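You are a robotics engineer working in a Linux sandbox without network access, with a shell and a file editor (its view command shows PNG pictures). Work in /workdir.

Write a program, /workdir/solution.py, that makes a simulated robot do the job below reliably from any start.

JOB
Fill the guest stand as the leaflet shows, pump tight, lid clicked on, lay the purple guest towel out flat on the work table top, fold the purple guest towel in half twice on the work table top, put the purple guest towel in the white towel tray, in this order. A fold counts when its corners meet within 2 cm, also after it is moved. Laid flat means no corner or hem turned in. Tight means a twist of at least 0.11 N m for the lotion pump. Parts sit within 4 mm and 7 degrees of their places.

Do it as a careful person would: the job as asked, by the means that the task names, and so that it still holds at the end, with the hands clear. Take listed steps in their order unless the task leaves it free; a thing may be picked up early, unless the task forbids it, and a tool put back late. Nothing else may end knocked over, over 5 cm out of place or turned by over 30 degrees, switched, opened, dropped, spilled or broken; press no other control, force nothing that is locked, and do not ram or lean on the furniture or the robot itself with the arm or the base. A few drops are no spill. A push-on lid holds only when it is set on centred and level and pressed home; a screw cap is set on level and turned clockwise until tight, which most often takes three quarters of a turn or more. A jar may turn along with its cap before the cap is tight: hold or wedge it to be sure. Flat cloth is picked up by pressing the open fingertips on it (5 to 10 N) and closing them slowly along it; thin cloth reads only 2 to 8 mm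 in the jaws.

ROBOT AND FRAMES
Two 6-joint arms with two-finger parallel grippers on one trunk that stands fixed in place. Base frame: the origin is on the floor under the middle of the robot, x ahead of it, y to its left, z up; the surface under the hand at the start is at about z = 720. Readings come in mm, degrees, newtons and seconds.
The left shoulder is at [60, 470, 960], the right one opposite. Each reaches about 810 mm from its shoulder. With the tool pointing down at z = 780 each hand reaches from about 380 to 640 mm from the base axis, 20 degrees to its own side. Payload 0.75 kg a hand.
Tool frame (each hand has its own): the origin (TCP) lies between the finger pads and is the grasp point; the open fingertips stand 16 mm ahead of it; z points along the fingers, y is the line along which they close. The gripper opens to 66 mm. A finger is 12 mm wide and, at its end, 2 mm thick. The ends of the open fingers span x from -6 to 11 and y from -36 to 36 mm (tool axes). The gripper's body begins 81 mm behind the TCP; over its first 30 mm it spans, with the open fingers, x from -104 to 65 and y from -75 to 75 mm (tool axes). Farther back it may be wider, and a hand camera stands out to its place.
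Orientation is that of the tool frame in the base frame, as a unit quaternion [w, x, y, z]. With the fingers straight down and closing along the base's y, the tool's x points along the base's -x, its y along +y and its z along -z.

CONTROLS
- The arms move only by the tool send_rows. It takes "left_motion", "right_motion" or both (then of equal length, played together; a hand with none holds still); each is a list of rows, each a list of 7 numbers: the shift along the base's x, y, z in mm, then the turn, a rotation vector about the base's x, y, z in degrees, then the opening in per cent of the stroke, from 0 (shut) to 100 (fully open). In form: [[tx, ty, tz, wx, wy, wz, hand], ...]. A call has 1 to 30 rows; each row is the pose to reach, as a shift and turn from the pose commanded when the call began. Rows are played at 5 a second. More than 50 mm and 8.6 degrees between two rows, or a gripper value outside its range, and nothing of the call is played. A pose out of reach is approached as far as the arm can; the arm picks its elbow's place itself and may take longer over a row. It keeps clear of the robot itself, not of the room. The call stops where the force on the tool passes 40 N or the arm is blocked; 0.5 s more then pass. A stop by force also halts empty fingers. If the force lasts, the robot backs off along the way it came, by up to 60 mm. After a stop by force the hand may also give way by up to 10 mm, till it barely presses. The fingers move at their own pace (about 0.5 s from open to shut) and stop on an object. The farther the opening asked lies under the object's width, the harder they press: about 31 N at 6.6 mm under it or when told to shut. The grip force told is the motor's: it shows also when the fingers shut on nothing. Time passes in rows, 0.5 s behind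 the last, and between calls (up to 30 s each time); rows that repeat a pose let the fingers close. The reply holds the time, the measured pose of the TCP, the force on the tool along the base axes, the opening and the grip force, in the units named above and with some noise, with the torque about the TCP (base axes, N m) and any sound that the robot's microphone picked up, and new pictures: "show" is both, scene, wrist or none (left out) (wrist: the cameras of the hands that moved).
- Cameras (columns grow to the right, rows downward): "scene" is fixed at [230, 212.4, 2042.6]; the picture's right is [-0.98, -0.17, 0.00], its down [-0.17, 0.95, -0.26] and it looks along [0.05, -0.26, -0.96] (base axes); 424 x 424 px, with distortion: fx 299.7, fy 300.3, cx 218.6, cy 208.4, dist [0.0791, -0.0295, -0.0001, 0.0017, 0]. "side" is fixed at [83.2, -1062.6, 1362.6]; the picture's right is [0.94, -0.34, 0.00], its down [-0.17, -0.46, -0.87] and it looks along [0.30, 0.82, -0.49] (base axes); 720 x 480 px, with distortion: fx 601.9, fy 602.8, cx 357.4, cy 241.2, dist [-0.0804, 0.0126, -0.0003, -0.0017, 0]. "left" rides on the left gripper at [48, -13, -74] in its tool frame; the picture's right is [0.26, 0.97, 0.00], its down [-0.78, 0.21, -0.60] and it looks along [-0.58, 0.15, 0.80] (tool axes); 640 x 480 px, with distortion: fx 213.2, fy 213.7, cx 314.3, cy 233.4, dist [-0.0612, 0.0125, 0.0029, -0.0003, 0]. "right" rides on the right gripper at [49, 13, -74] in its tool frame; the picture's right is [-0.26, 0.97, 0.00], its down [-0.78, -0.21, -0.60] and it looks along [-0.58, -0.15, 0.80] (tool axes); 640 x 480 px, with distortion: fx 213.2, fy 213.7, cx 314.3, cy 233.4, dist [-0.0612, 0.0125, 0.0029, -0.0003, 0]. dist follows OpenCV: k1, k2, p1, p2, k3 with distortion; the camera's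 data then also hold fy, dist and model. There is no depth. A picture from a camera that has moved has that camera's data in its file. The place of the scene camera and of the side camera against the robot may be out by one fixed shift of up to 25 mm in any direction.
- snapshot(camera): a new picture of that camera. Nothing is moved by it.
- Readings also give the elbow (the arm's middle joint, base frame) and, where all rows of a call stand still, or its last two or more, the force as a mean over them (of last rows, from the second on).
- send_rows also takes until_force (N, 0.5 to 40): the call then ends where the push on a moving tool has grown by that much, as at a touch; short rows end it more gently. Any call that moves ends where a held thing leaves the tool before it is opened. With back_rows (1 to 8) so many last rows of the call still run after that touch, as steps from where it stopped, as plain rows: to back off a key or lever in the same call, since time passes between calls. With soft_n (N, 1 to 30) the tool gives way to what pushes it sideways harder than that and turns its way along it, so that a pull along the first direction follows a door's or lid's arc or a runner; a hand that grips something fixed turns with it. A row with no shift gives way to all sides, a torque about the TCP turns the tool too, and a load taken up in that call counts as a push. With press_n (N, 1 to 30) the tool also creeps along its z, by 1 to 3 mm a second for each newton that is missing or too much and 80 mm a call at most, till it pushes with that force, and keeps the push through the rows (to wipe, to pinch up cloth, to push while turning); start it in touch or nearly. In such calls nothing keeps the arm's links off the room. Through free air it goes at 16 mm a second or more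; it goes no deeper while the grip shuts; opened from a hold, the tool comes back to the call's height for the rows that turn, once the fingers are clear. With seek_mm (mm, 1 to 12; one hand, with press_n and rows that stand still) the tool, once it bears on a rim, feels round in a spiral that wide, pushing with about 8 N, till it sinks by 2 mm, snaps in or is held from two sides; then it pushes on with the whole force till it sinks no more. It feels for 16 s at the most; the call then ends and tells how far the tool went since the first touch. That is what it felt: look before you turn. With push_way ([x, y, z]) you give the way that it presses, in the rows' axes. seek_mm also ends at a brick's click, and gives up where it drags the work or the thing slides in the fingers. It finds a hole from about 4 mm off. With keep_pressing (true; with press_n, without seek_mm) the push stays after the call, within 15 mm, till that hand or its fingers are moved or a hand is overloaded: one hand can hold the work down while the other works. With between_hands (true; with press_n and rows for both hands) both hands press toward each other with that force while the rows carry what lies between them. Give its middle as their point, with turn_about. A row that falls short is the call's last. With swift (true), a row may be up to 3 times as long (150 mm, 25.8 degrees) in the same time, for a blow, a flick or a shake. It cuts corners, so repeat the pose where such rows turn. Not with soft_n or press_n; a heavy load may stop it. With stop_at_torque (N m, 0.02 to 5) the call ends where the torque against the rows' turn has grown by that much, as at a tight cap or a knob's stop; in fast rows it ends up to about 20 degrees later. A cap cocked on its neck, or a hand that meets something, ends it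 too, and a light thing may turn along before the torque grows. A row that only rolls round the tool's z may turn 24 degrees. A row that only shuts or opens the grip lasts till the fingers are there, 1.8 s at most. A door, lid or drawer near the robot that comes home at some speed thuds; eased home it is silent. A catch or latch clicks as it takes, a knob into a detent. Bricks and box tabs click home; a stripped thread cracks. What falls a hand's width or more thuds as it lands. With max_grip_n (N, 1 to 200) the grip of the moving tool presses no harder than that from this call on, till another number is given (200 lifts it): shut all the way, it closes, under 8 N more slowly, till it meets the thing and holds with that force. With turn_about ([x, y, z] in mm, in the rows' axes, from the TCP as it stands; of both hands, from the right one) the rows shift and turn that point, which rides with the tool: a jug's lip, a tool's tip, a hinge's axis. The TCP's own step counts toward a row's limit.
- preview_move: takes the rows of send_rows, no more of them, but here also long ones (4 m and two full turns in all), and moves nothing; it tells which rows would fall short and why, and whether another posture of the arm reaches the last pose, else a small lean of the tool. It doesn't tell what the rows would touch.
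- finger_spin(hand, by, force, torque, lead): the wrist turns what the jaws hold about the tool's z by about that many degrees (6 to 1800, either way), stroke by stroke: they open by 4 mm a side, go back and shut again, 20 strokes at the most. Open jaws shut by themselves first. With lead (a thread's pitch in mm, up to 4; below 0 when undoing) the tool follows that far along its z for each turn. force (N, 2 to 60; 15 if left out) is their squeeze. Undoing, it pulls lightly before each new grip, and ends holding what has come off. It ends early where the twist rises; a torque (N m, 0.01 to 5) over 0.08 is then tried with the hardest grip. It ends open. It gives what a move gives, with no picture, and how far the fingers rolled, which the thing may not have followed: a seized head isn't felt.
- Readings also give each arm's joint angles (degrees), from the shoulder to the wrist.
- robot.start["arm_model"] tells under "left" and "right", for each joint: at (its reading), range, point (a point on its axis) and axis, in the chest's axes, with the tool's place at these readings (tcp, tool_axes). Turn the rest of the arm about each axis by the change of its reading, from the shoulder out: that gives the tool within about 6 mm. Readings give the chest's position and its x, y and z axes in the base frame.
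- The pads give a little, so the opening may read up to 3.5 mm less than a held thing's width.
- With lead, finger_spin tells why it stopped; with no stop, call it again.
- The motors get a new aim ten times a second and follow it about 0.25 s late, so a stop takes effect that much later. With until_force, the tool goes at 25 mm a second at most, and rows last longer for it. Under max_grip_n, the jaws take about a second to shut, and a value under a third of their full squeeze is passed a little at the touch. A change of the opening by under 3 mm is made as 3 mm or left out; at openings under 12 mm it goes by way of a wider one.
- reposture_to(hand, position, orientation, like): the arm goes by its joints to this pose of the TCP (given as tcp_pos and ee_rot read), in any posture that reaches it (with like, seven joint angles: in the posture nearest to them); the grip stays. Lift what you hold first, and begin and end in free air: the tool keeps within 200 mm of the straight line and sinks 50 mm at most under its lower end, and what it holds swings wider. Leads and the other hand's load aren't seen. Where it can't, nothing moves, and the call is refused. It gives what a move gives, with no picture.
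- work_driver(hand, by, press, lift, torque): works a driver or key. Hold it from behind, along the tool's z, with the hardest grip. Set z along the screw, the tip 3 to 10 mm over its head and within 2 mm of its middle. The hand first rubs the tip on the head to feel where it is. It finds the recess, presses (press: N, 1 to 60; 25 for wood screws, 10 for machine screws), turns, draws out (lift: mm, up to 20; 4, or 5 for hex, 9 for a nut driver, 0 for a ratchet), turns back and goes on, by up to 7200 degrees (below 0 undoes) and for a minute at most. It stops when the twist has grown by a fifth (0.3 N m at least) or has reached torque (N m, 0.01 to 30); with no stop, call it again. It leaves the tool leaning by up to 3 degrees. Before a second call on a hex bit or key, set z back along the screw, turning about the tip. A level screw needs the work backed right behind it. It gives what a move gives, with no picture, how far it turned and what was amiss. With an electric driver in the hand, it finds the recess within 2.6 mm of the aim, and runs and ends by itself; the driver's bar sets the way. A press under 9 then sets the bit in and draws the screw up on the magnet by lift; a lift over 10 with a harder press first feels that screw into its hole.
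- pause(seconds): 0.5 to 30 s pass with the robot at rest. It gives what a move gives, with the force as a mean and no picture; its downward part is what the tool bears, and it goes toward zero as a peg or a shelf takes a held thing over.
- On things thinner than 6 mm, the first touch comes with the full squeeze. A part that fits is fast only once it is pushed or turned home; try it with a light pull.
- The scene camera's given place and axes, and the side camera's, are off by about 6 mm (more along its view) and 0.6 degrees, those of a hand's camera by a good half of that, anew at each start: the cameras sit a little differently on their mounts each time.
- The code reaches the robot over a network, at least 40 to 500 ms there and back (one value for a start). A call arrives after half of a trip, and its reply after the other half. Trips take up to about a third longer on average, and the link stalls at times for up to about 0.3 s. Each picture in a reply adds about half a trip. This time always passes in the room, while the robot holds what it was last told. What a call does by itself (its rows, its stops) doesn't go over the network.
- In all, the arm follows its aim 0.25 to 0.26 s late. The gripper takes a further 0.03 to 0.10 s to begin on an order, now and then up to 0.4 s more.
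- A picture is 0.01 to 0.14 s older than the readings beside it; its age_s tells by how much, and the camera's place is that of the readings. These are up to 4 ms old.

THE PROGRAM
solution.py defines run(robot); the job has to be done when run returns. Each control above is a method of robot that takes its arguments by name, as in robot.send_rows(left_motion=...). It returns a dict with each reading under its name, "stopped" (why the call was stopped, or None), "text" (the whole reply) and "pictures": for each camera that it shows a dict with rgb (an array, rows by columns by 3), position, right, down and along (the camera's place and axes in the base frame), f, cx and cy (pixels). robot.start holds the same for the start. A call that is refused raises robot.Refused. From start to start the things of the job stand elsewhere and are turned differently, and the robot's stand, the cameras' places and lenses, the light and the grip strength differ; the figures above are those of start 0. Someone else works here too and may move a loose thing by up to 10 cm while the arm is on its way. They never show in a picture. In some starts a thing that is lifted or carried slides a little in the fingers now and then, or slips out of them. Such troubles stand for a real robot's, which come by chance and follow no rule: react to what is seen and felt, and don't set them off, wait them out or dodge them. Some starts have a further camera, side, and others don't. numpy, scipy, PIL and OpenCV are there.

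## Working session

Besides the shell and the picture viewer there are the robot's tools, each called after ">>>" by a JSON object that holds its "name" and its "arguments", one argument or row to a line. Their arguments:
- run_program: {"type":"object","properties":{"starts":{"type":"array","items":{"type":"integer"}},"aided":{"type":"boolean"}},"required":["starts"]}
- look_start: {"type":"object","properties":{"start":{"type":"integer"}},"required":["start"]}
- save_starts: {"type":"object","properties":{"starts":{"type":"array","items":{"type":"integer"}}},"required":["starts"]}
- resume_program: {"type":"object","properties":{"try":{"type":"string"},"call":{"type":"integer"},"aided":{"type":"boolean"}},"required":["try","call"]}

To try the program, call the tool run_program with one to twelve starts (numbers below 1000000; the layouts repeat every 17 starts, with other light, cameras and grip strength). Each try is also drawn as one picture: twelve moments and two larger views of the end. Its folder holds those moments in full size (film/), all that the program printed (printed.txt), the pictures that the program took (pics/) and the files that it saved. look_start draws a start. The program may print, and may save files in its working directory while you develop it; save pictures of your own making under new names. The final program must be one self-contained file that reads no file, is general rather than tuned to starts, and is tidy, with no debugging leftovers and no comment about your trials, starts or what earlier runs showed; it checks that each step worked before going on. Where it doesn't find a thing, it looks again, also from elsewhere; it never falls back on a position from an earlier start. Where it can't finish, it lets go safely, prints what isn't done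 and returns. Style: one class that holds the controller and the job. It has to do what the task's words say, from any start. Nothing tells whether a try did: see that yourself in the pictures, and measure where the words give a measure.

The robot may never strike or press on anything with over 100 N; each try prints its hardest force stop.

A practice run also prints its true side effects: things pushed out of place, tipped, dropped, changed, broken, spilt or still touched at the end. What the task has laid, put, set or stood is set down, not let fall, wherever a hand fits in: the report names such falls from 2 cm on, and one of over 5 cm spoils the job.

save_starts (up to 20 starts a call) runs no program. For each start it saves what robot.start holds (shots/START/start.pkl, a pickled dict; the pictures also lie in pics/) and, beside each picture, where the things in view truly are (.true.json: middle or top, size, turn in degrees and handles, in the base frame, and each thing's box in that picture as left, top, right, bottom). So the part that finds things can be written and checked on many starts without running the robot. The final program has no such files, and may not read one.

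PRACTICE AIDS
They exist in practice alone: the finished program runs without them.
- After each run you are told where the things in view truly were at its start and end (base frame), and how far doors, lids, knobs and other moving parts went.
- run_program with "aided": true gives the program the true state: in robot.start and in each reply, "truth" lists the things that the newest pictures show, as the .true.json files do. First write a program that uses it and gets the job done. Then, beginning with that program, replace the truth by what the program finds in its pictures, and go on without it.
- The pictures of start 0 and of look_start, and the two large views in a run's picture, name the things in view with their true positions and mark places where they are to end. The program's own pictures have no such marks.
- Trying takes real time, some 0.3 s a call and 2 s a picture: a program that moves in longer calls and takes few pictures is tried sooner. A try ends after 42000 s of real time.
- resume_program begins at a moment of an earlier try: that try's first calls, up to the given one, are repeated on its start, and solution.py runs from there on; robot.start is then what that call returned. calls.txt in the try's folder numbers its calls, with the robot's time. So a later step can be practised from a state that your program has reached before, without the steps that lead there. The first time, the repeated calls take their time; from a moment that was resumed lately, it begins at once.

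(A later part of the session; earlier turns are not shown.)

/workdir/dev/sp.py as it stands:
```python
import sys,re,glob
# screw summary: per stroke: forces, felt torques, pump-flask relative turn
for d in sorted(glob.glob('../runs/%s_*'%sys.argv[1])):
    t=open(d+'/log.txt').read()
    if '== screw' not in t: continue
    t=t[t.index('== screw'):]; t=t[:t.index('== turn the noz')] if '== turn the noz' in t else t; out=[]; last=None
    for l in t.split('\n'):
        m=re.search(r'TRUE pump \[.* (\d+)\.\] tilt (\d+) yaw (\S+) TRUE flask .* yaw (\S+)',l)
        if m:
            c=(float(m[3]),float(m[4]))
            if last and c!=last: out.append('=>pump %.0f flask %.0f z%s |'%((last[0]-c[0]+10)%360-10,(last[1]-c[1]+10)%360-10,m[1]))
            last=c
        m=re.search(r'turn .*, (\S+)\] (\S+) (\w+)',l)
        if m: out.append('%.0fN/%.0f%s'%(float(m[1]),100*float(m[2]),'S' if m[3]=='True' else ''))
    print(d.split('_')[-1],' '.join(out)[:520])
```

>>> {"name": "run_program", "arguments": {
  "starts": [17,19,21,22,23,27,29,30,32,33],
  "aided": true
}}

```text
start 17: the program ran to its end; ended at 1533 s after 693 calls; force stops 8, the hardest at 54 N; side effects: none; picture: runs/052_start17/film.png
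truly, at the start (base frame, mm): guest stand middle [510.0, -390.0, 745.0], turned -90.0 degrees; round soap dish middle [369.0, -325.0, 739.0], turned -94.0 degrees; round rose soap middle [304.0, -321.0, 736.0], turned -94.0 degrees; tooth mug middle [365.0, -398.0, 763.0], turned -94.0 degrees; guest toothbrush middle [263.0, -408.0, 736.0], turned -4.0 degrees; lotion flask middle [301.0, -378.0, 763.0], turned -94.0 degrees; cotton wool pot middle [302.0, -439.0, 745.0], turned -94.0 degrees; lotion pump middle [351.0, -479.0, 759.0], turned -94.0 degrees; wooden pot lid middle [478.0, -442.0, 756.0], turned -90.0 degrees; purple guest towel middle [426.0, -70.0, 739.0], its own corners [[344.0, 19.0, 724.0], [419.0, -93.0, 723.0], [344.0, -180.0, 723.0], [556.0, -42.0, 723.0]], 30% lying open; work table top top [600.0, -38.0, 720.0], turned -90.0 degrees; guest towel tray top [456.0, 278.0, 725.0], turned -85.0 degrees; toiletries tray middle [317.0, -397.0, 745.0], turned -94.0 degrees; white towel tray middle [456.0, 278.0, 735.0], turned -85.0 degrees
truly, at the end (base frame, mm): guest stand middle [510.0, -390.0, 745.0], turned -90.0 degrees; round soap dish middle [477.0, -348.0, 744.0], turned -94.0 degrees; round rose soap middle [476.0, -348.0, 760.0], turned -105.0 degrees; tooth mug middle [537.0, -394.0, 768.0], turned -95.0 degrees; guest toothbrush middle [545.0, -467.0, 807.0], turned -90.0 degrees; lotion flask middle [541.0, -319.0, 768.0], turned 120.0 degrees; cotton wool pot middle [478.0, -442.0, 750.0], turned -63.0 degrees; lotion pump middle [535.0, -319.0, 796.0], turned -93.0 degrees; wooden pot lid middle [478.0, -442.0, 774.0], turned 40.0 degrees; purple guest towel middle [387.0, -71.0, 723.0], its own corners [[247.0, -245.0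, 728.0], [253.0, 102.0, 734.0], [520.0, 110.0, 723.0], [522.0, -247.0, 723.0]], 100% lying open; work table top top [600.0, -38.0, 720.0], turned -90.0 degrees; guest towel tray top [456.0, 278.0, 725.0], turned -85.0 degrees; toiletries tray middle [317.0, -397.0, 745.0], turned -94.0 degrees; white towel tray middle [456.0, 278.0, 735.0], turned -85.0 degrees
t of reach
the left arm was stopped: the way is out of reach
the left arm was stopped: the way is out of reach
the left arm was stopped: the way is out of reach
the left arm was stopped: the way is out of reach
the left arm was stopped: the way is out of reach
the left arm was stopped: the way is out of reach
the left arm was stopped: the way is out of reach
the left arm was stopped: the way is out of reach
the left arm was stopped: the way is out of reach
the left arm was stopped: the way is out of reach
the left arm was stopped: the way is out of reach
the left arm was stopped: the way is out of reach
the left arm was stopped: the way is out of reach
the towel would not lie flat; trying again
the left arm was stopped: the way is out of reach
the left arm was stopped: the way is out of reach
the left arm was stopped: the way is out of reach
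the left arm was stopped: the way is out of reach
the left arm was stopped: the way is out of reach
the left arm was stopped: the way is out of reach
the left arm was stopped: the way is out of reach
the left arm was stopped: the way is out of reach
the left arm was stopped: the way is out of reach
the left arm was stopped: the way is out of reach
the left arm was stopped: the way is out of reach
the left arm was stopped: the way is out of reach
the left arm was stopped: the way is out of reach
the left arm was stopped: the way is out of reach
the left arm was stopped: the way is out of reach
the left arm was stopped: the way is out of reach
the left arm was stopped: the way is out of reach
the left arm was stopped: the way is out of reach
the left arm was stopped: the way is out of reach
the left arm was stopped: the way is out of reach
the towel would not lie flat; trying again
the left arm was stopped: the way is out of reach
the left arm was stopped: the way is out of reach
the left arm was stopped: the way is out of reach
the left arm was stopped: the way is out of reach
the left arm was stopped: the way is out of reach
the left arm was stopped: the way is out of reach
the left arm was stopped: the way is out of reach
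the left arm was stopped: the way is out of reach
the right arm was stopped: the way is out of reach
a corner of the towel could not be taken
a corner of the towel could not be taken
a corner of the towel could not be taken
the towel would not lie flat; trying again
Given up: the right arm was stopped: the way is out of reach. Not done: lay the towel out and fold it twice, put the towel in its tray.

start 19: the program ran to its end; ended at 1582 s after 633 calls; force stops 0; side effects: none; picture: runs/052_start19/film.png
truly, at the start (base frame, mm): guest stand middle [510.0, -440.0, 745.0], turned -90.0 degrees; round soap dish middle [373.0, -388.0, 739.0], turned -94.0 degrees; round rose soap middle [308.0, -383.0, 736.0], turned -94.0 degrees; tooth mug middle [369.0, -460.0, 763.0], turned -94.0 degrees; guest toothbrush middle [267.0, -470.0, 736.0], turned -4.0 degrees; lotion flask middle [305.0, -440.0, 763.0], turned -94.0 degrees; cotton wool pot middle [306.0, -501.0, 745.0], turned -94.0 degrees; lotion pump middle [354.0, -542.0, 759.0], turned -94.0 degrees; wooden pot lid middle [478.0, -492.0, 756.0], turned -90.0 degrees; purple guest towel middle [426.0, -120.0, 739.0], its own corners [[344.0, -31.0, 724.0], [419.0, -143.0, 723.0], [344.0, -230.0, 723.0], [556.0, -92.0, 723.0]], 30% lying open; work table top top [600.0, -88.0, 720.0], turned -90.0 degrees; guest towel tray top [414.0, 245.0, 725.0], turned -58.0 degrees; toiletries tray middle [321.0, -459.0, 745.0], turned -94.0 degrees; white towel tray middle [414.0, 245.0, 735.0], turned -58.0 degrees
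truly, at the end (base frame, mm): guest stand middle [510.0, -440.0, 745.0], turned -90.0 degrees; round soap dish middle [476.0, -398.0, 744.0], turned -105.0 degrees; round rose soap middle [476.0, -399.0, 760.0], turned -104.0 degrees; tooth mug middle [539.0, -442.0, 768.0], turned -95.0 degrees; guest toothbrush middle [546.0, -517.0, 807.0], turned -90.0 degrees; lotion flask middle [539.0, -369.0, 768.0], turned -145.0 degrees; cotton wool pot middle [479.0, -493.0, 750.0], turned -57.0 degrees; lotion pump middle [533.0, -369.0, 795.0], turned -86.0 degrees; wooden pot lid middle [479.0, -493.0, 774.0], turned -95.0 degrees; purple guest towel middle [404.0, -128.0, 726.0], its own corners [[263.0, -265.0, 723.0], [271.0, 33.0, 723.0], [539.0, 36.0, 725.0], [502.0, -304.0, 737.0]], 83% lying open; work table top top [600.0, -88.0, 720.0], turned -90.0 degrees; guest towel tray top [414.0, 245.0, 725.0], turned -58.0 degrees; white towel tray middle [414.0, 245.0, 735.0], turned -58.0 degrees; toiletries tray middle [321.0, -459.0, 745.0], turned -94.0 degrees; guest stand leaflet middle [830.0, -292.0, 853.0], turned -97.0 degrees
an arm was stopped: the way is out of reach; trying again
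a corner of the towel could not be taken
the right arm was stopped: the way is out of reach
the left arm was stopped: the way is out of reach
the left arm was stopped: the way is out of reach
the left arm was stopped: the way is out of reach
the left arm was stopped: the way is out of reach
the left arm was stopped: the way is out of reach
the left arm was stopped: the way is out of reach
the left arm was stopped: the way is out of reach
the left arm was stopped: the way is out of reach
the left arm was stopped: the way is out of reach
the left arm was stopped: the way is out of reach
the left arm was stopped: the way is out of reach
the left arm was stopped: the way is out of reach
the left arm was stopped: the way is out of reach
the towel would not lie flat; trying again
the left arm was stopped: the way is out of reach; trying again
Given up: the left arm was stopped: the way is out of reach. Not done: lay the towel out and fold it twice, put the towel in its tray.
the left arm was stopped: the way is out of reach

start 21: the program ran to its end; ended at 611 s after 273 calls; force stops 0; side effects: none; picture: runs/052_start21/film.png
truly, at the start (base frame, mm): guest stand middle [460.0, -390.0, 745.0], turned -90.0 degrees; round soap dish middle [309.0, -333.0, 739.0], turned -85.0 degrees; round rose soap middle [244.0, -338.0, 736.0], turned -85.0 degrees; tooth mug middle [316.0, -406.0, 763.0], turned -85.0 degrees; guest toothbrush middle [217.0, -432.0, 736.0], turned 5.0 degrees; lotion flask middle [250.0, -395.0, 763.0], turned -85.0 degrees; cotton wool pot middle [260.0, -455.0, 745.0], turned -85.0 degrees; lotion pump middle [314.0, -488.0, 759.0], turned -85.0 degrees; wooden pot lid middle [428.0, -442.0, 756.0], turned -90.0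 degrees; purple guest towel middle [376.0, -70.0, 739.0], its own corners [[294.0, 19.0, 724.0], [369.0, -93.0, 723.0], [294.0, -180.0, 723.0], [506.0, -42.0, 723.0]], 30% lying open; work table top top [550.0, -38.0, 720.0], turned -90.0 degrees; guest towel tray top [352.0, 260.0, 725.0], turned -85.0 degrees; toiletries tray middle [268.0, -412.0, 745.0], turned -85.0 degrees; white towel tray middle [352.0, 260.0, 735.0], turned -85.0 degrees
truly, at the end (base frame, mm): guest stand middle [459.0, -390.0, 745.0], turned -89.0 degrees; round soap dish middle [309.0, -333.0, 739.0], turned -85.0 degrees; round rose soap middle [245.0, -339.0, 736.0], turned -85.0 degrees; tooth mug middle [487.0, -394.0, 768.0], turned -85.0 degrees; guest toothbrush middle [496.0, -467.0, 807.0], turned -89.0 degrees; lotion flask middle [487.0, -320.0, 768.0], turned -114.0 degrees; cotton wool pot middle [290.0, -391.0, 745.0], turned 127.0 degrees; lotion pump middle [482.0, -322.0, 795.0], turned -74.0 degrees; wooden pot lid middle [318.0, -443.0, 737.0], turned -40.0 degrees; purple guest towel middle [376.0, -70.0, 739.0], its own corners [[294.0, 19.0, 724.0], [369.0, -93.0, 723.0], [294.0, -180.0, 723.0], [506.0, -42.0, 723.0]], 30% lying open; work table top top [550.0, -38.0, 720.0], turned -90.0 degrees; guest towel tray top [352.0, 260.0, 725.0], turned -85.0 degrees; toiletries tray middle [269.0, -412.0, 745.0], turned -85.0 degrees; white towel tray middle [352.0, 260.0, 735.0], turned -85.0 degrees
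the right arm was stopped: the way is out of reach; trying again
the right arm was stopped: the way is out of reach; trying again
the right arm was stopped: the way is out of reach; trying again
Given up: the right arm was stopped: the way is out of reach. Not done: stand the pot in its well, stand the dish in its well, click the lid on, lay the soap in its dish, find the towel tray, lay the towel out and fold it twice, put the towel in its tray.
the right arm was stopped: the way is out of reach

start 22: the program ran to its end; ended at 1070 s after 488 calls; force stops 0; side effects: none; picture: runs/052_start22/film.png
truly, at the start (base frame, mm): guest stand middle [460.0, -390.0, 745.0], turned -90.0 degrees; round soap dish middle [325.0, -315.0, 739.0], turned -90.0 degrees; round rose soap middle [260.0, -315.0, 736.0], turned -90.0 degrees; tooth mug middle [326.0, -388.0, 763.0], turned -90.0 degrees; guest toothbrush middle [225.0, -406.0, 736.0], turned 0.0 degrees; lotion flask middle [261.0, -372.0, 763.0], turned -90.0 degrees; cotton wool pot middle [266.0, -433.0, 745.0], turned -90.0 degrees; lotion pump middle [318.0, -470.0, 759.0], turned -90.0 degrees; wooden pot lid middle [428.0, -442.0, 756.0], turned -90.0 degrees; purple guest towel middle [376.0, -70.0, 739.0], its own corners [[294.0, 19.0, 724.0], [369.0, -93.0, 723.0], [294.0, -180.0, 723.0], [506.0, -42.0, 723.0]], 30% lying open; work table top top [550.0, -38.0, 720.0], turned -90.0 degrees; guest towel tray top [403.0, 285.0, 725.0], turned -123.0 degrees; toiletries tray middle [278.0, -390.0, 745.0], turned -90.0 degrees; white towel tray middle [403.0, 285.0, 735.0], turned -123.0 degrees
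truly, at the end (base frame, mm): guest stand middle [453.0, -390.0, 745.0], turned -93.0 degrees; round soap dish middle [420.0, -347.0, 744.0], turned -83.0 degrees; round rose soap middle [421.0, -348.0, 760.0], turned -98.0 degrees; tooth mug middle [482.0, -394.0, 768.0], turned -93.0 degrees; guest toothbrush middle [485.0, -469.0, 807.0], turned -93.0 degrees; lotion flask middle [488.0, -321.0, 768.0], turned 80.0 degrees; cotton wool pot middle [419.0, -441.0, 750.0], turned 47.0 degrees; lotion pump middle [483.0, -321.0, 795.0], turned -92.0 degrees; wooden pot lid middle [419.0, -441.0, 774.0], turned 35.0 degrees; purple guest towel middle [385.0, 281.0, 737.0], its own corners [[292.0, 256.0, 751.0], [282.0, 251.0, 728.0], [282.0, 258.0, 733.0], [286.0, 237.0, 738.0]], 26% lying open; work table top top [550.0, -38.0, 720.0], turned -90.0 degrees; guest towel tray top [403.0, 285.0, 725.0], turned -123.0 degrees; toiletries tray middle [278.0, -390.0, 745.0], turned -90.0 degrees; white towel tray middle [403.0, 285.0, 735.0], turned -123.0 degrees

start 23: the program ran to its end; ended at 509 s after 235 calls; force stops 0; side effects: none; picture: runs/052_start23/film.png
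truly, at the start (base frame, mm): guest stand middle [560.0, -390.0, 745.0], turned -90.0 degrees; round soap dish middle [416.0, -316.0, 739.0], turned -89.0 degrees; round rose soap middle [351.0, -317.0, 736.0], turned -89.0 degrees; tooth mug middle [419.0, -389.0, 763.0], turned -89.0 degrees; guest toothbrush middle [318.0, -409.0, 736.0], turned 1.0 degrees; lotion flask middle [354.0, -374.0, 763.0], turned -89.0 degrees; cotton wool pot middle [360.0, -435.0, 745.0], turned -89.0 degrees; lotion pump middle [412.0, -471.0, 759.0], turned -89.0 degrees; wooden pot lid middle [528.0, -442.0, 756.0], turned -90.0 degrees; purple guest towel middle [476.0, -70.0, 739.0], its own corners [[394.0, 19.0, 724.0], [469.0, -93.0, 723.0], [394.0, -180.0, 723.0], [606.0, -42.0, 723.0]], 30% lying open; work table top top [650.0, -38.0, 720.0], turned -90.0 degrees; guest towel tray top [455.0, 297.0, 725.0], turned -102.0 degrees; toiletries tray middle [371.0, -392.0, 745.0], turned -89.0 degrees; white towel tray middle [455.0, 297.0, 735.0], turned -102.0 degrees
truly, at the end (base frame, mm): guest stand middle [558.0, -390.0, 745.0], turned -89.0 degrees; round soap dish middle [416.0, -316.0, 739.0], turned -89.0 degrees; round rose soap middle [352.0, -317.0, 736.0], turned -89.0 degrees; tooth mug middle [587.0, -392.0, 768.0], turned -88.0 degrees; guest toothbrush middle [318.0, -409.0, 736.0], turned 1.0 degrees; lotion flask middle [527.0, -161.0, 741.0], turned 114.0 degrees; cotton wool pot middle [360.0, -435.0, 745.0], turned -89.0 degrees; lotion pump middle [553.0, -152.0, 736.0], turned 114.0 degrees; wooden pot lid middle [527.0, -442.0, 756.0], turned -89.0 degrees; purple guest towel middle [476.0, -70.0, 739.0], its own corners [[394.0, 19.0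, 724.0], [469.0, -93.0, 723.0], [394.0, -180.0, 723.0], [606.0, -42.0, 723.0]], 30% lying open; work table top top [650.0, -38.0, 720.0], turned -90.0 degrees; guest towel tray top [455.0, 297.0, 725.0], turned -102.0 degrees; toiletries tray middle [371.0, -392.0, 745.0], turned -89.0 degrees; white towel tray middle [455.0, 297.0, 735.0], turned -102.0 degrees
the pump could not be gripped; trying again
the pump could not be gripped; trying again
the pump could not be gripped; trying again
Given up: the pump could not be gripped. Not done: screw the pump tight, turn the nozzle to the front, take the lid off the stand, stand the toothbrush in its socket, turn the bristles, stand the pot in its well, stand the dish in its well, click the lid on, lay the soap in its dish, find the towel tray, lay the towel out and fold it twice, put the towel in its tray.

start 27: the program ran to its end; ended at 835 s after 334 calls; force stops 0; side effects: none; picture: runs/052_start27/film.png
truly, at the start (base frame, mm): guest stand middle [589.0, -392.0, 745.0], turned -87.0 degrees; round soap dish middle [425.0, -315.0, 739.0], turned -90.0 degrees; round rose soap middle [360.0, -315.0, 736.0], turned -90.0 degrees; tooth mug middle [426.0, -388.0, 763.0], turned -90.0 degrees; guest toothbrush middle [325.0, -406.0, 736.0], turned 0.0 degrees; lotion flask middle [361.0, -372.0, 763.0], turned -90.0 degrees; cotton wool pot middle [366.0, -433.0, 745.0], turned -90.0 degrees; lotion pump middle [418.0, -470.0, 759.0], turned -90.0 degrees; wooden pot lid middle [559.0, -445.0, 756.0], turned -87.0 degrees; purple guest towel middle [476.0, -70.0, 739.0], its own corners [[394.0, 19.0, 724.0], [469.0, -93.0, 723.0], [394.0, -180.0, 723.0], [606.0, -42.0, 723.0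]], 30% lying open; work table top top [650.0, -38.0, 720.0], turned -90.0 degrees; guest towel tray top [466.0, 252.0, 725.0], turned -73.0 degrees; toiletries tray middle [378.0, -390.0, 745.0], turned -90.0 degrees; white towel tray middle [466.0, 252.0, 735.0], turned -73.0 degrees
truly, at the end (base frame, mm): guest stand middle [587.0, -392.0, 745.0], turned -86.0 degrees; round soap dish middle [550.0, -353.0, 744.0], turned -167.0 degrees; round rose soap middle [380.0, -308.0, 736.0], turned -93.0 degrees; tooth mug middle [616.0, -394.0, 768.0], turned -89.0 degrees; guest toothbrush middle [628.0, -466.0, 807.0], turned -86.0 degrees; lotion flask middle [612.0, -321.0, 768.0], turned -89.0 degrees; cotton wool pot middle [559.0, -446.0, 750.0], turned -40.0 degrees; lotion pump middle [607.0, -321.0, 795.0], turned -84.0 degrees; wooden pot lid middle [454.0, -423.0, 741.0], turned -53.0 degrees; purple guest towel middle [476.0, -70.0, 739.0], its own corners [[394.0, 19.0, 724.0], [469.0, -93.0, 723.0], [394.0, -180.0, 723.0], [606.0, -42.0, 723.0]], 30% lying open; work table top top [650.0, -38.0, 720.0], turned -90.0 degrees; guest towel tray top [466.0, 252.0, 725.0], turned -73.0 degrees; toiletries tray middle [395.0, -384.0, 745.0], turned -93.0 degrees; white towel tray middle [466.0, 252.0, 735.0], turned -73.0 degrees
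the dish has tipped in the fingers; trying again
the lid could not be picked up; trying again
the lid could not be picked up; trying again
the lid could not be picked up; trying again
Given up: the lid could not be picked up. Not done: click the lid on, lay the soap in its dish, find the towel tray, lay the towel out and fold it twice, put the towel in its tray.

start 29: the program ran to its end; ended at 1748 s after 636 calls; force stops 1, the hardest at 40 N; side effects: none; picture: runs/052_start29/film.png
truly, at the start (base frame, mm): guest stand middle [530.0, -392.0, 745.0], turned -93.0 degrees; round soap dish middle [375.0, -315.0, 739.0], turned -90.0 degrees; round rose soap middle [310.0, -315.0, 736.0], turned -90.0 degrees; tooth mug middle [376.0, -388.0, 763.0], turned -90.0 degrees; guest toothbrush middle [275.0, -406.0, 736.0], turned 0.0 degrees; lotion flask middle [311.0, -372.0, 763.0], turned -90.0 degrees; cotton wool pot middle [316.0, -433.0, 745.0], turned -90.0 degrees; lotion pump middle [368.0, -470.0, 759.0], turned -90.0 degrees; wooden pot lid middle [496.0, -442.0, 756.0], turned -93.0 degrees; purple guest towel middle [426.0, -70.0, 739.0], its own corners [[344.0, 19.0, 724.0], [419.0, -93.0, 723.0], [344.0, -180.0, 723.0], [556.0, -42.0, 723.0]], 30% lying open; work table top top [600.0, -38.0, 720.0], turned -90.0 degrees; guest towel tray top [401.0, 290.0, 725.0], turned -101.0 degrees; toiletries tray middle [328.0, -390.0, 745.0], turned -90.0 degrees; white towel tray middle [401.0, 290.0, 735.0], turned -101.0 degrees
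truly, at the end (base frame, mm): guest stand middle [526.0, -392.0, 745.0], turned -93.0 degrees; round soap dish middle [495.0, -347.0, 744.0], turned -100.0 degrees; round rose soap middle [494.0, -347.0, 760.0], turned -100.0 degrees; tooth mug middle [555.0, -397.0, 768.0], turned -91.0 degrees; guest toothbrush middle [558.0, -471.0, 807.0], turned -93.0 degrees; lotion flask middle [562.0, -324.0, 768.0], turned -66.0 degrees; cotton wool pot middle [492.0, -442.0, 750.0], turned -40.0 degrees; lotion pump middle [557.0, -328.0, 795.0], turned -50.0 degrees; wooden pot lid middle [492.0, -442.0, 774.0], turned 39.0 degrees; purple guest towel middle [388.0, 291.0, 738.0], its own corners [[313.0, 207.0, 740.0], [294.0, 229.0, 741.0], [320.0, 221.0, 728.0], [319.0, 220.0, 746.0]], 29% lying open; work table top top [600.0, -38.0, 720.0], turned -90.0 degrees; guest towel tray top [401.0, 291.0, 725.0], turned -101.0 degrees; toiletries tray middle [329.0, -390.0, 745.0], turned -90.0 degrees; white towel tray middle [401.0, 291.0, 735.0], turned -101.0 degrees

start 30: the program ran to its end; ended at 602 s after 266 calls; force stops 3, the hardest at 44 N; side effects: none; picture: runs/052_start30/film.png
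truly, at the start (base frame, mm): guest stand middle [460.0, -490.0, 745.0], turned -90.0 degrees; round soap dish middle [325.0, -415.0, 739.0], turned -90.0 degrees; round rose soap middle [260.0, -415.0, 736.0], turned -90.0 degrees; tooth mug middle [326.0, -488.0, 763.0], turned -90.0 degrees; guest toothbrush middle [225.0, -506.0, 736.0], turned 0.0 degrees; lotion flask middle [261.0, -472.0, 763.0], turned -90.0 degrees; cotton wool pot middle [266.0, -533.0, 745.0], turned -90.0 degrees; lotion pump middle [318.0, -570.0, 759.0], turned -90.0 degrees; wooden pot lid middle [428.0, -542.0, 756.0], turned -90.0 degrees; purple guest towel middle [376.0, -170.0, 739.0], its own corners [[294.0, -81.0, 724.0], [369.0, -193.0, 723.0], [294.0, -280.0, 723.0], [506.0, -142.0, 723.0]], 30% lying open; work table top top [550.0, -138.0, 720.0], turned -90.0 degrees; guest towel tray top [363.0, 159.0, 725.0], turned -92.0 degrees; toiletries tray middle [278.0, -490.0, 745.0], turned -90.0 degrees; white towel tray middle [363.0, 159.0, 735.0], turned -92.0 degrees
truly, at the end (base frame, mm): guest stand middle [460.0, -490.0, 745.0], turned -90.0 degrees; round soap dish middle [325.0, -415.0, 739.0], turned -90.0 degrees; round rose soap middle [260.0, -415.0, 736.0], turned -90.0 degrees; tooth mug middle [489.0, -493.0, 768.0], turned -90.0 degrees; guest toothbrush middle [225.0, -506.0, 736.0], turned 0.0 degrees; lotion flask middle [470.0, -346.0, 741.0], turned 120.0 degrees; cotton wool pot middle [266.0, -533.0, 745.0], turned -90.0 degrees; lotion pump middle [490.0, -327.0, 737.0], turned 122.0 degrees; wooden pot lid middle [428.0, -542.0, 756.0], turned -90.0 degrees; purple guest towel middle [376.0, -170.0, 739.0], its own corners [[294.0, -81.0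, 724.0], [369.0, -193.0, 723.0], [294.0, -280.0, 723.0], [506.0, -142.0, 723.0]], 30% lying open; work table top top [550.0, -138.0, 720.0], turned -90.0 degrees; guest towel tray top [363.0, 159.0, 725.0], turned -92.0 degrees; toiletries tray middle [278.0, -490.0, 745.0], turned -90.0 degrees; white towel tray middle [363.0, 159.0, 735.0], turned -92.0 degrees; guest stand leaflet middle [770.0, -351.0, 853.0], turned -99.0 degrees
the pump could not be gripped; trying again
the pump could not be gripped; trying again
the pump could not be gripped; trying again
Given up: the pump could not be gripped. Not done: turn the nozzle to the front, take the lid off the stand, stand the toothbrush in its socket, turn the bristles, stand the pot in its well, stand the dish in its well, click the lid on, lay the soap in its dish, find the towel tray, lay the towel out and fold it twice, put the towel in its tray.

start 32: the program ran to its end; ended at 484 s after 224 calls; force stops 1, the hardest at 40 N; side effects: none; picture: runs/052_start32/film.png
truly, at the start (base frame, mm): guest stand middle [460.0, -390.0, 745.0], turned -90.0 degrees; round soap dish middle [326.0, -322.0, 739.0], turned -91.0 degrees; round rose soap middle [261.0, -321.0, 736.0], turned -91.0 degrees; tooth mug middle [325.0, -395.0, 763.0], turned -91.0 degrees; guest toothbrush middle [224.0, -411.0, 736.0], turned -1.0 degrees; lotion flask middle [261.0, -378.0, 763.0], turned -91.0 degrees; cotton wool pot middle [264.0, -439.0, 745.0], turned -91.0 degrees; lotion pump middle [315.0, -477.0, 759.0], turned -91.0 degrees; wooden pot lid middle [428.0, -442.0, 756.0], turned -90.0 degrees; purple guest towel middle [376.0, -70.0, 739.0], its own corners [[294.0, 19.0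, 724.0], [369.0, -93.0, 723.0], [294.0, -180.0, 723.0], [506.0, -42.0, 723.0]], 30% lying open; work table top top [550.0, -38.0, 720.0], turned -90.0 degrees; guest towel tray top [389.0, 272.0, 725.0], turned -73.0 degrees; toiletries tray middle [277.0, -397.0, 745.0], turned -91.0 degrees; white towel tray middle [389.0, 272.0, 735.0], turned -73.0 degrees
truly, at the end (base frame, mm): guest stand middle [461.0, -390.0, 745.0], turned -90.0 degrees; round soap dish middle [326.0, -322.0, 739.0], turned -91.0 degrees; round rose soap middle [261.0, -321.0, 736.0], turned -91.0 degrees; tooth mug middle [489.0, -393.0, 768.0], turned -91.0 degrees; guest toothbrush middle [497.0, -470.0, 807.0], turned -90.0 degrees; lotion flask middle [490.0, -319.0, 768.0], turned -21.0 degrees; cotton wool pot middle [310.0, -398.0, 745.0], turned 67.0 degrees; lotion pump middle [485.0, -320.0, 795.0], turned -82.0 degrees; wooden pot lid middle [341.0, -449.0, 741.0], turned -49.0 degrees; purple guest towel middle [376.0, -70.0, 739.0], its own corners [[294.0, 19.0, 724.0], [369.0, -93.0, 723.0], [294.0, -180.0, 723.0], [506.0, -42.0, 723.0]], 30% lying open; work table top top [550.0, -38.0, 720.0], turned -90.0 degrees; guest towel tray top [389.0, 272.0, 725.0], turned -73.0 degrees; toiletries tray middle [278.0, -396.0, 745.0], turned -91.0 degrees; white towel tray middle [389.0, 272.0, 735.0], turned -73.0 degrees
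the right arm was stopped: the way is out of reach; trying again
Given up: the right arm was stopped: the way is out of reach. Not done: stand the pot in its well, stand the dish in its well, click the lid on, lay the soap in its dish, find the towel tray, lay the towel out and fold it twice, put the towel in its tray.
the right arm was stopped: the way is out of reach

start 33: the program ran to its end; ended at 3320 s after 1245 calls; force stops 2, the hardest at 48 N; side effects: none; picture: runs/052_start33/film.png
truly, at the start (base frame, mm): guest stand middle [560.0, -340.0, 745.0], turned -90.0 degrees; round soap dish middle [425.0, -265.0, 739.0], turned -90.0 degrees; round rose soap middle [360.0, -265.0, 736.0], turned -90.0 degrees; tooth mug middle [426.0, -338.0, 763.0], turned -90.0 degrees; guest toothbrush middle [325.0, -356.0, 736.0], turned 0.0 degrees; lotion flask middle [361.0, -322.0, 763.0], turned -90.0 degrees; cotton wool pot middle [366.0, -383.0, 745.0], turned -90.0 degrees; lotion pump middle [418.0, -420.0, 759.0], turned -90.0 degrees; wooden pot lid middle [528.0, -392.0, 756.0], turned -90.0 degrees; purple guest towel middle [476.0, -20.0, 739.0], its own corners [[394.0, 69.0, 724.0], [469.0, -43.0, 723.0], [394.0, -130.0, 723.0], [606.0, 8.0, 723.0]], 30% lying open; work table top top [650.0, 12.0, 720.0], turned -90.0 degrees; guest towel tray top [482.0, 339.0, 725.0], turned -86.0 degrees; toiletries tray middle [378.0, -340.0, 745.0], turned -90.0 degrees; white towel tray middle [482.0, 339.0, 735.0], turned -86.0 degrees
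truly, at the end (base frame, mm): guest stand middle [563.0, -339.0, 745.0], turned -92.0 degrees; round soap dish middle [530.0, -296.0, 744.0], turned -92.0 degrees; round rose soap middle [528.0, -296.0, 760.0], turned -91.0 degrees; tooth mug middle [591.0, -343.0, 768.0], turned -92.0 degrees; guest toothbrush middle [595.0, -418.0, 807.0], turned -92.0 degrees; lotion flask middle [594.0, -269.0, 768.0], turned -97.0 degrees; cotton wool pot middle [529.0, -389.0, 750.0], turned 146.0 degrees; lotion pump middle [589.0, -269.0, 795.0], turned -91.0 degrees; wooden pot lid middle [529.0, -389.0, 774.0], turned 37.0 degrees; purple guest towel middle [404.0, -24.0, 723.0], its own corners [[257.0, -186.0, 733.0], [279.0, 152.0, 730.0], [549.0, 147.0, 723.0], [521.0, -204.0, 723.0]], 97% lying open; work table top top [650.0, 12.0, 720.0], turned -90.0 degrees; guest towel tray top [482.0, 339.0, 725.0], turned -86.0 degrees; toiletries tray middle [378.0, -340.0, 745.0], turned -90.0 degrees; white towel tray middle [482.0, 339.0, 735.0], turned -86.0 degrees
the first fold came out crooked; trying again
a corner of the towel could not be taken
the second fold came out crooked; trying again
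the towel slipped
a corner of the towel could not be taken
a corner of the towel could not be taken
a corner of the towel could not be taken
a corner of the towel could not be taken
a corner of the towel could not be taken
a corner of the towel could not be taken
a corner of the towel could not be taken
a corner of the towel could not be taken
a corner of the towel could not be taken
a corner of the towel could not be taken
a corner of the towel could not be taken
a corner of the towel could not be taken
a corner of the towel could not be taken
the towel would not lie flat; trying again
Given up: a corner of the towel could not be taken. Not done: lay the towel out and fold it twice, put the towel in its tray.
```

```bash
cd /workdir/dev; tail -3 /tmp/mem.txt; sort -k2 -n /tmp/mem.txt | tail -1; ls ../runs/052_start23/pics | wc -l; python ss.py 052 | sed 's/STOP[0-9]*:it sank and bears again, or//g' | cut -c1-640 | grep -v "^    \["
```

```text
04:00:11 355 0.02
04:01:11 354 0.00
04:02:11 320 0.00
02:06:10 1346 0.49
118
start17 | things(0)0 | mug(3)7 -0! | flask(18)33 -1! | pump(34)62 -2!t | pump(59)113 Httttttt HttTTT | nozzle(93)193 H | lid(104)212 | toothbrush(116)233 -1! | bristles(145)302 G | pot(159)335 -1! | dish(172)360 -0! | lid(187)387 8   P14snap AGAIN0.91 | soap(205)424 0! | towel(220)451
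    STAND [mug [27 -4 10] yaw -95, flask [31 71 10] yaw 120, pot [-32 -52 10] yaw -63, dish [-33 42 10] yaw -94, soap [-34 42 29] yaw -105, pump [25 71 43] yaw -93, lid [-32 -52 42] yaw 40, brush [ 35 -77 10] yaw -90]
start19 | things(0)0 | mug(4)10 -2! | flask(17)38 0! | pump(35)75 -2!t | pump(63)135 Httttttt Httttt HtttT HTTT | nozzle(130)293 H H H | lid(164)373 | toothbrush(176)396 5 1! | bristles(211)479 G | pot(223)510 -1! | dish(239)542 0! | lid(253)571 2   P14snap | soap(270)607 -1! | towel(285)636
    STAND [mug [29 -2 10] yaw -95, flask [29 71 10] yaw -145, pot [-31 -53 10] yaw -57, dish [-34 42 10] yaw -105, soap [-34 41 29] yaw -104, pump [23 71 43] yaw -86, lid [-31 -53 42] yaw -95, brush [ 36 -77 10] yaw -90]
start21 | things(0)0 | mug(2)6 -1! | flask(19)37 8 1! | pump(42)82 -2!t | pump(73)146 Httttttt Httttt HTTT | nozzle(128)272 H H H | lid(162)348 | toothbrush(173)373 -0! | bristles(202)446 G G G | pot(238)526 STOP243:the arm can't take that pose NOTE the right arm was stopped: the way is out of reach 244 STOP257:joint 4 at its end  NOTE the right arm was stopped: the way is out of reach 258 STOP267:joint 4, 6 at its end  NOTE the right arm was stopped: the way is out of reach 268 STOP269:joint 4, 6 at its end  NOTE given up the right arm was stopped: the way is out of reach STOP272:joint 4, 6 at its end 
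start22 | things(0)0 | mug(2)6 -0! | flask(13)28 -2! | pump(30)59 -2!t | pump(56)113 H H H Htttt H Httttttt Httttt HTTT HTTT | nozzle(175)344 H | lid(186)362 | toothbrush(197)383 2! | bristles(231)452 G | pot(241)479 5 8 5 7 0! | dish(283)559 -1! | lid(302)592 STOP307:the force on the tool change 2 AGAIN0.97 | soap(320)628 -0! | towel(336)656
    STAND [mug [29 -2 10] yaw -93, flask [31 71 10] yaw 80, pot [-31 -53 10] yaw 47, dish [-35 41 10] yaw -83, soap [-34 40 29] yaw -98, pump [26 70 43] yaw -92, lid [-31 -53 42] yaw 35, brush [ 36 -77 10] yaw -93]
start23 | things(0)0 | mug(3)8 1! | flask(21)43 9 0! | pump(46)94 -1!t | pump(74)155 Httttttt Httttt HtTT STOP124:the held thing left the toolTttt H H H H NOTE the pump could not be gripped 162 H H H H NOTE the pump could not be gripped 182 H H H H NOTE the pump could not be gripped 209 H H H H NOTE given up the pump could not be gripped
start27 | things(0)0 | mug(3)8 -4! | flask(19)42 -3! | pump(37)83 -3!t | pump(64)149 Httttttt HtttTT HTTT | nozzle(122)290 | lid(123)290 | toothbrush(133)314 -1! | bristles(170)410 G | pot(186)451 -4! | dish(201)488 3! NOTE the dish has tipped in the fingers 224 8 -0! | lid(260)617 NOTE the lid could not be picked up 277 NOTE the lid could not be picked up 293 STOP305:the force on the tool change NOTE the lid could not be picked up 315 NOTE given up the lid could not be picked up
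start29 | things(0)0 | mug(2)7 -1! | flask(15)37 1! | pump(32)77 -2!t | pump(57)140 Httttttt HttttT HT STOP106:the force on the tool passedTTTT | nozzle(124)308 H H H | lid(156)377 | toothbrush(166)400 -1! | bristles(194)476 G G | pot(219)540 6 7 -0! | dish(247)602 1! | lid(262)635 STOP265:the force on the tool change 3   P14snap AGAIN0.99 | soap(276)671 -1! | towel(290)704
    STAND [mug [29 -3 10] yaw -91, flask [32 70 10] yaw -66, pot [-31 -52 10] yaw -40, dish [-33 43 10] yaw -100, soap [-34 43 29] yaw -100, pump [28 66 43] yaw -50, lid [-31 -52 42] yaw 39, brush [ 36 -77 10] yaw -93]
start30 | things(0)0 | mug(4)10 -1! | flask(20)42 -1! | pump(37)77 -1!t | pump(65)138 Httttttt Httttt HttTTT | nozzle(128)282 H STOP140:the force on the tool passed H H STOP153:the force on the tool passed H H STOP173:the force on the tool passed H H H NOTE the pump could not be gripped 185 H H H H NOTE the pump could not be gripped 213 H H H H NOTE the pump could not be gripped 244 H H H H NOTE given up the pump could not be gripped
start32 | things(0)0 | mug(2)5 -0! | flask(14)29 7 -1! | pump(38)73 -0!t | pump(63)129 Httttttt Httttt HTTT | nozzle(120)256 H H STOP140:the held thing left the tool H | lid(153)322 | toothbrush(163)342 0! | bristles(193)410 G | pot(205)440 STOP210:joint 4, 6 at its end  STOP211:the arm can't take that pose NOTE the right arm was stopped: the way is out of reach 211 STOP212:the arm can't take that pose STOP213:the arm can't take that pose NOTE given up the right arm was stopped: the way is out of reach STOP219:the force on the tool passed STOP223:joint 4 at its end 
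start33 | things(0)0 | mug(2)6 1! | flask(20)39 -2! | pump(37)73 3!t | pump(66)135 Httttttt HttttT HTTT | nozzle(124)264 H H H | lid(143)293 | toothbrush(155)316 0! | bristles(187)389 G | pot(202)425 8 0! | dish(225)468 1! | lid(239)498 1   P14snap | soap(255)531 -0! | towel(270)561
    STAND [mug [30 -3 10] yaw -90, flask [31 71 10] yaw -95, pot [-31 -51 10] yaw 147, dish [-32 43 10] yaw -90, soap [-34 42 29] yaw -90, pump [26 71 43] yaw -90, lid [-31 -51 42] yaw 39, brush [ 36 -77 10] yaw -90]
```

```bash
cd /workdir/dev; python sp.py 052 | cut -c1-330
```

```text
start17 8N/5 10N/5 10N/3 13N/7 13N/7 9N/1 8N/6 =>pump 317 flask 2 z44 | 19N/6 17N/15 20N/25 20N/34 21N/31 =>pump 203 flask 86 z43 |
start19 9N/4 9N/2 8N/5 9N/1 12N/9 11N/7 10N/4 =>pump 317 flask 4 z46 | 17N/1 17N/4 16N/-0 16N/2 16N/-1 =>pump 216 flask 2 z44 | 17N/-2 16N/6 19N/12 22N/29 =>pump 152 flask 29 z43 | 4N/-4S 4N/-6S 3N/-6S =>pump 10 flask 10 z43 |
start21 6N/4 7N/12 8N/10 8N/10 12N/8 10N/2 9N/2 =>pump 318 flask 3 z45 | 18N/0 19N/8 20N/7 19N/10 19N/9 =>pump 221 flask 2 z43 | 20N/19 21N/27 20N/26 =>pump 126 flask 89 z43 |
start22 9N/7 10N/6 11N/8 12N/10 =>pump 190 flask 0 z47 | 17N/1 18N/5 18N/6 18N/2 19N/7 19N/5 20N/-0 =>pump 312 flask 4 z45 | 18N/5 19N/4 21N/-5 20N/4 18N/14 =>pump 214 flask 6 z43 | 5N/-8S 4N/-5S 3N/-5S =>pump 31 flask 17 z43 | 3N/-6S 4N/-4S 4N/-7S =>pump 26 flask 26 z43 |
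start23 10N/9 10N/10 10N/7 12N/0 12N/4 13N/-2 12N/1 =>pump 316 flask 3 z45 | 19N/0 21N/5 20N/6 20N/0 19N/-3 =>pump 229 flask 8 z43 | 20N/10 18N/19 23N/25 3N/1S 22N/-1 12N/4 18N/7 =>pump 86 flask 47 z43 | =>pump 3 flask -1 z41 |
start27 7N/3 7N/-0 7N/7 12N/6 6N/6 10N/4 9N/7 =>pump 317 flask 4 z45 | 17N/5 20N/3 20N/8 18N/18 17N/21 =>pump 205 flask 17 z43 | 3N/-6S 4N/-10S 5N/-10S =>pump 22 flask 23 z43 |
start29 9N/-1 9N/3 8N/0 10N/3 12N/6 12N/6 11N/2 =>pump 317 flask 2 z44 | 18N/-1 18N/2 18N/11 18N/11 18N/17 =>pump 218 flask 55 z43 | 2N/-12S 2N/-7S 2N/-5S 4N/-5S 19N/17 =>pump 82 flask 80 z43 |
start30 7N/1 7N/6 8N/3 10N/3 9N/0 9N/-4 9N/0 =>pump 316 flask 5 z46 | 18N/7 18N/6 21N/4 20N/4 18N/10 =>pump 222 flask 2 z44 | 18N/10 15N/8 5N/-7S 4N/-2S 5N/-12S =>pump 188 flask 45 z43 |
start32 8N/-0 10N/6 11N/6 8N/6 9N/6 10N/9 7N/2 =>pump 317 flask 6 z45 | 18N/5 18N/5 18N/4 20N/4 19N/-1 =>pump 224 flask 0 z43 | 4N/-9S 4N/-9S 4N/-13S =>pump 62 flask 32 z43 |
start33 8N/-1 6N/-3 7N/-0 10N/1 9N/2 9N/0 10N/-3 =>pump 317 flask 3 z44 | 18N/-0 22N/6 20N/5 19N/10 20N/17 =>pump 204 flask 31 z43 | 2N/-3S 3N/-9S 2N/0S =>pump 5 flask 6 z43 |
```

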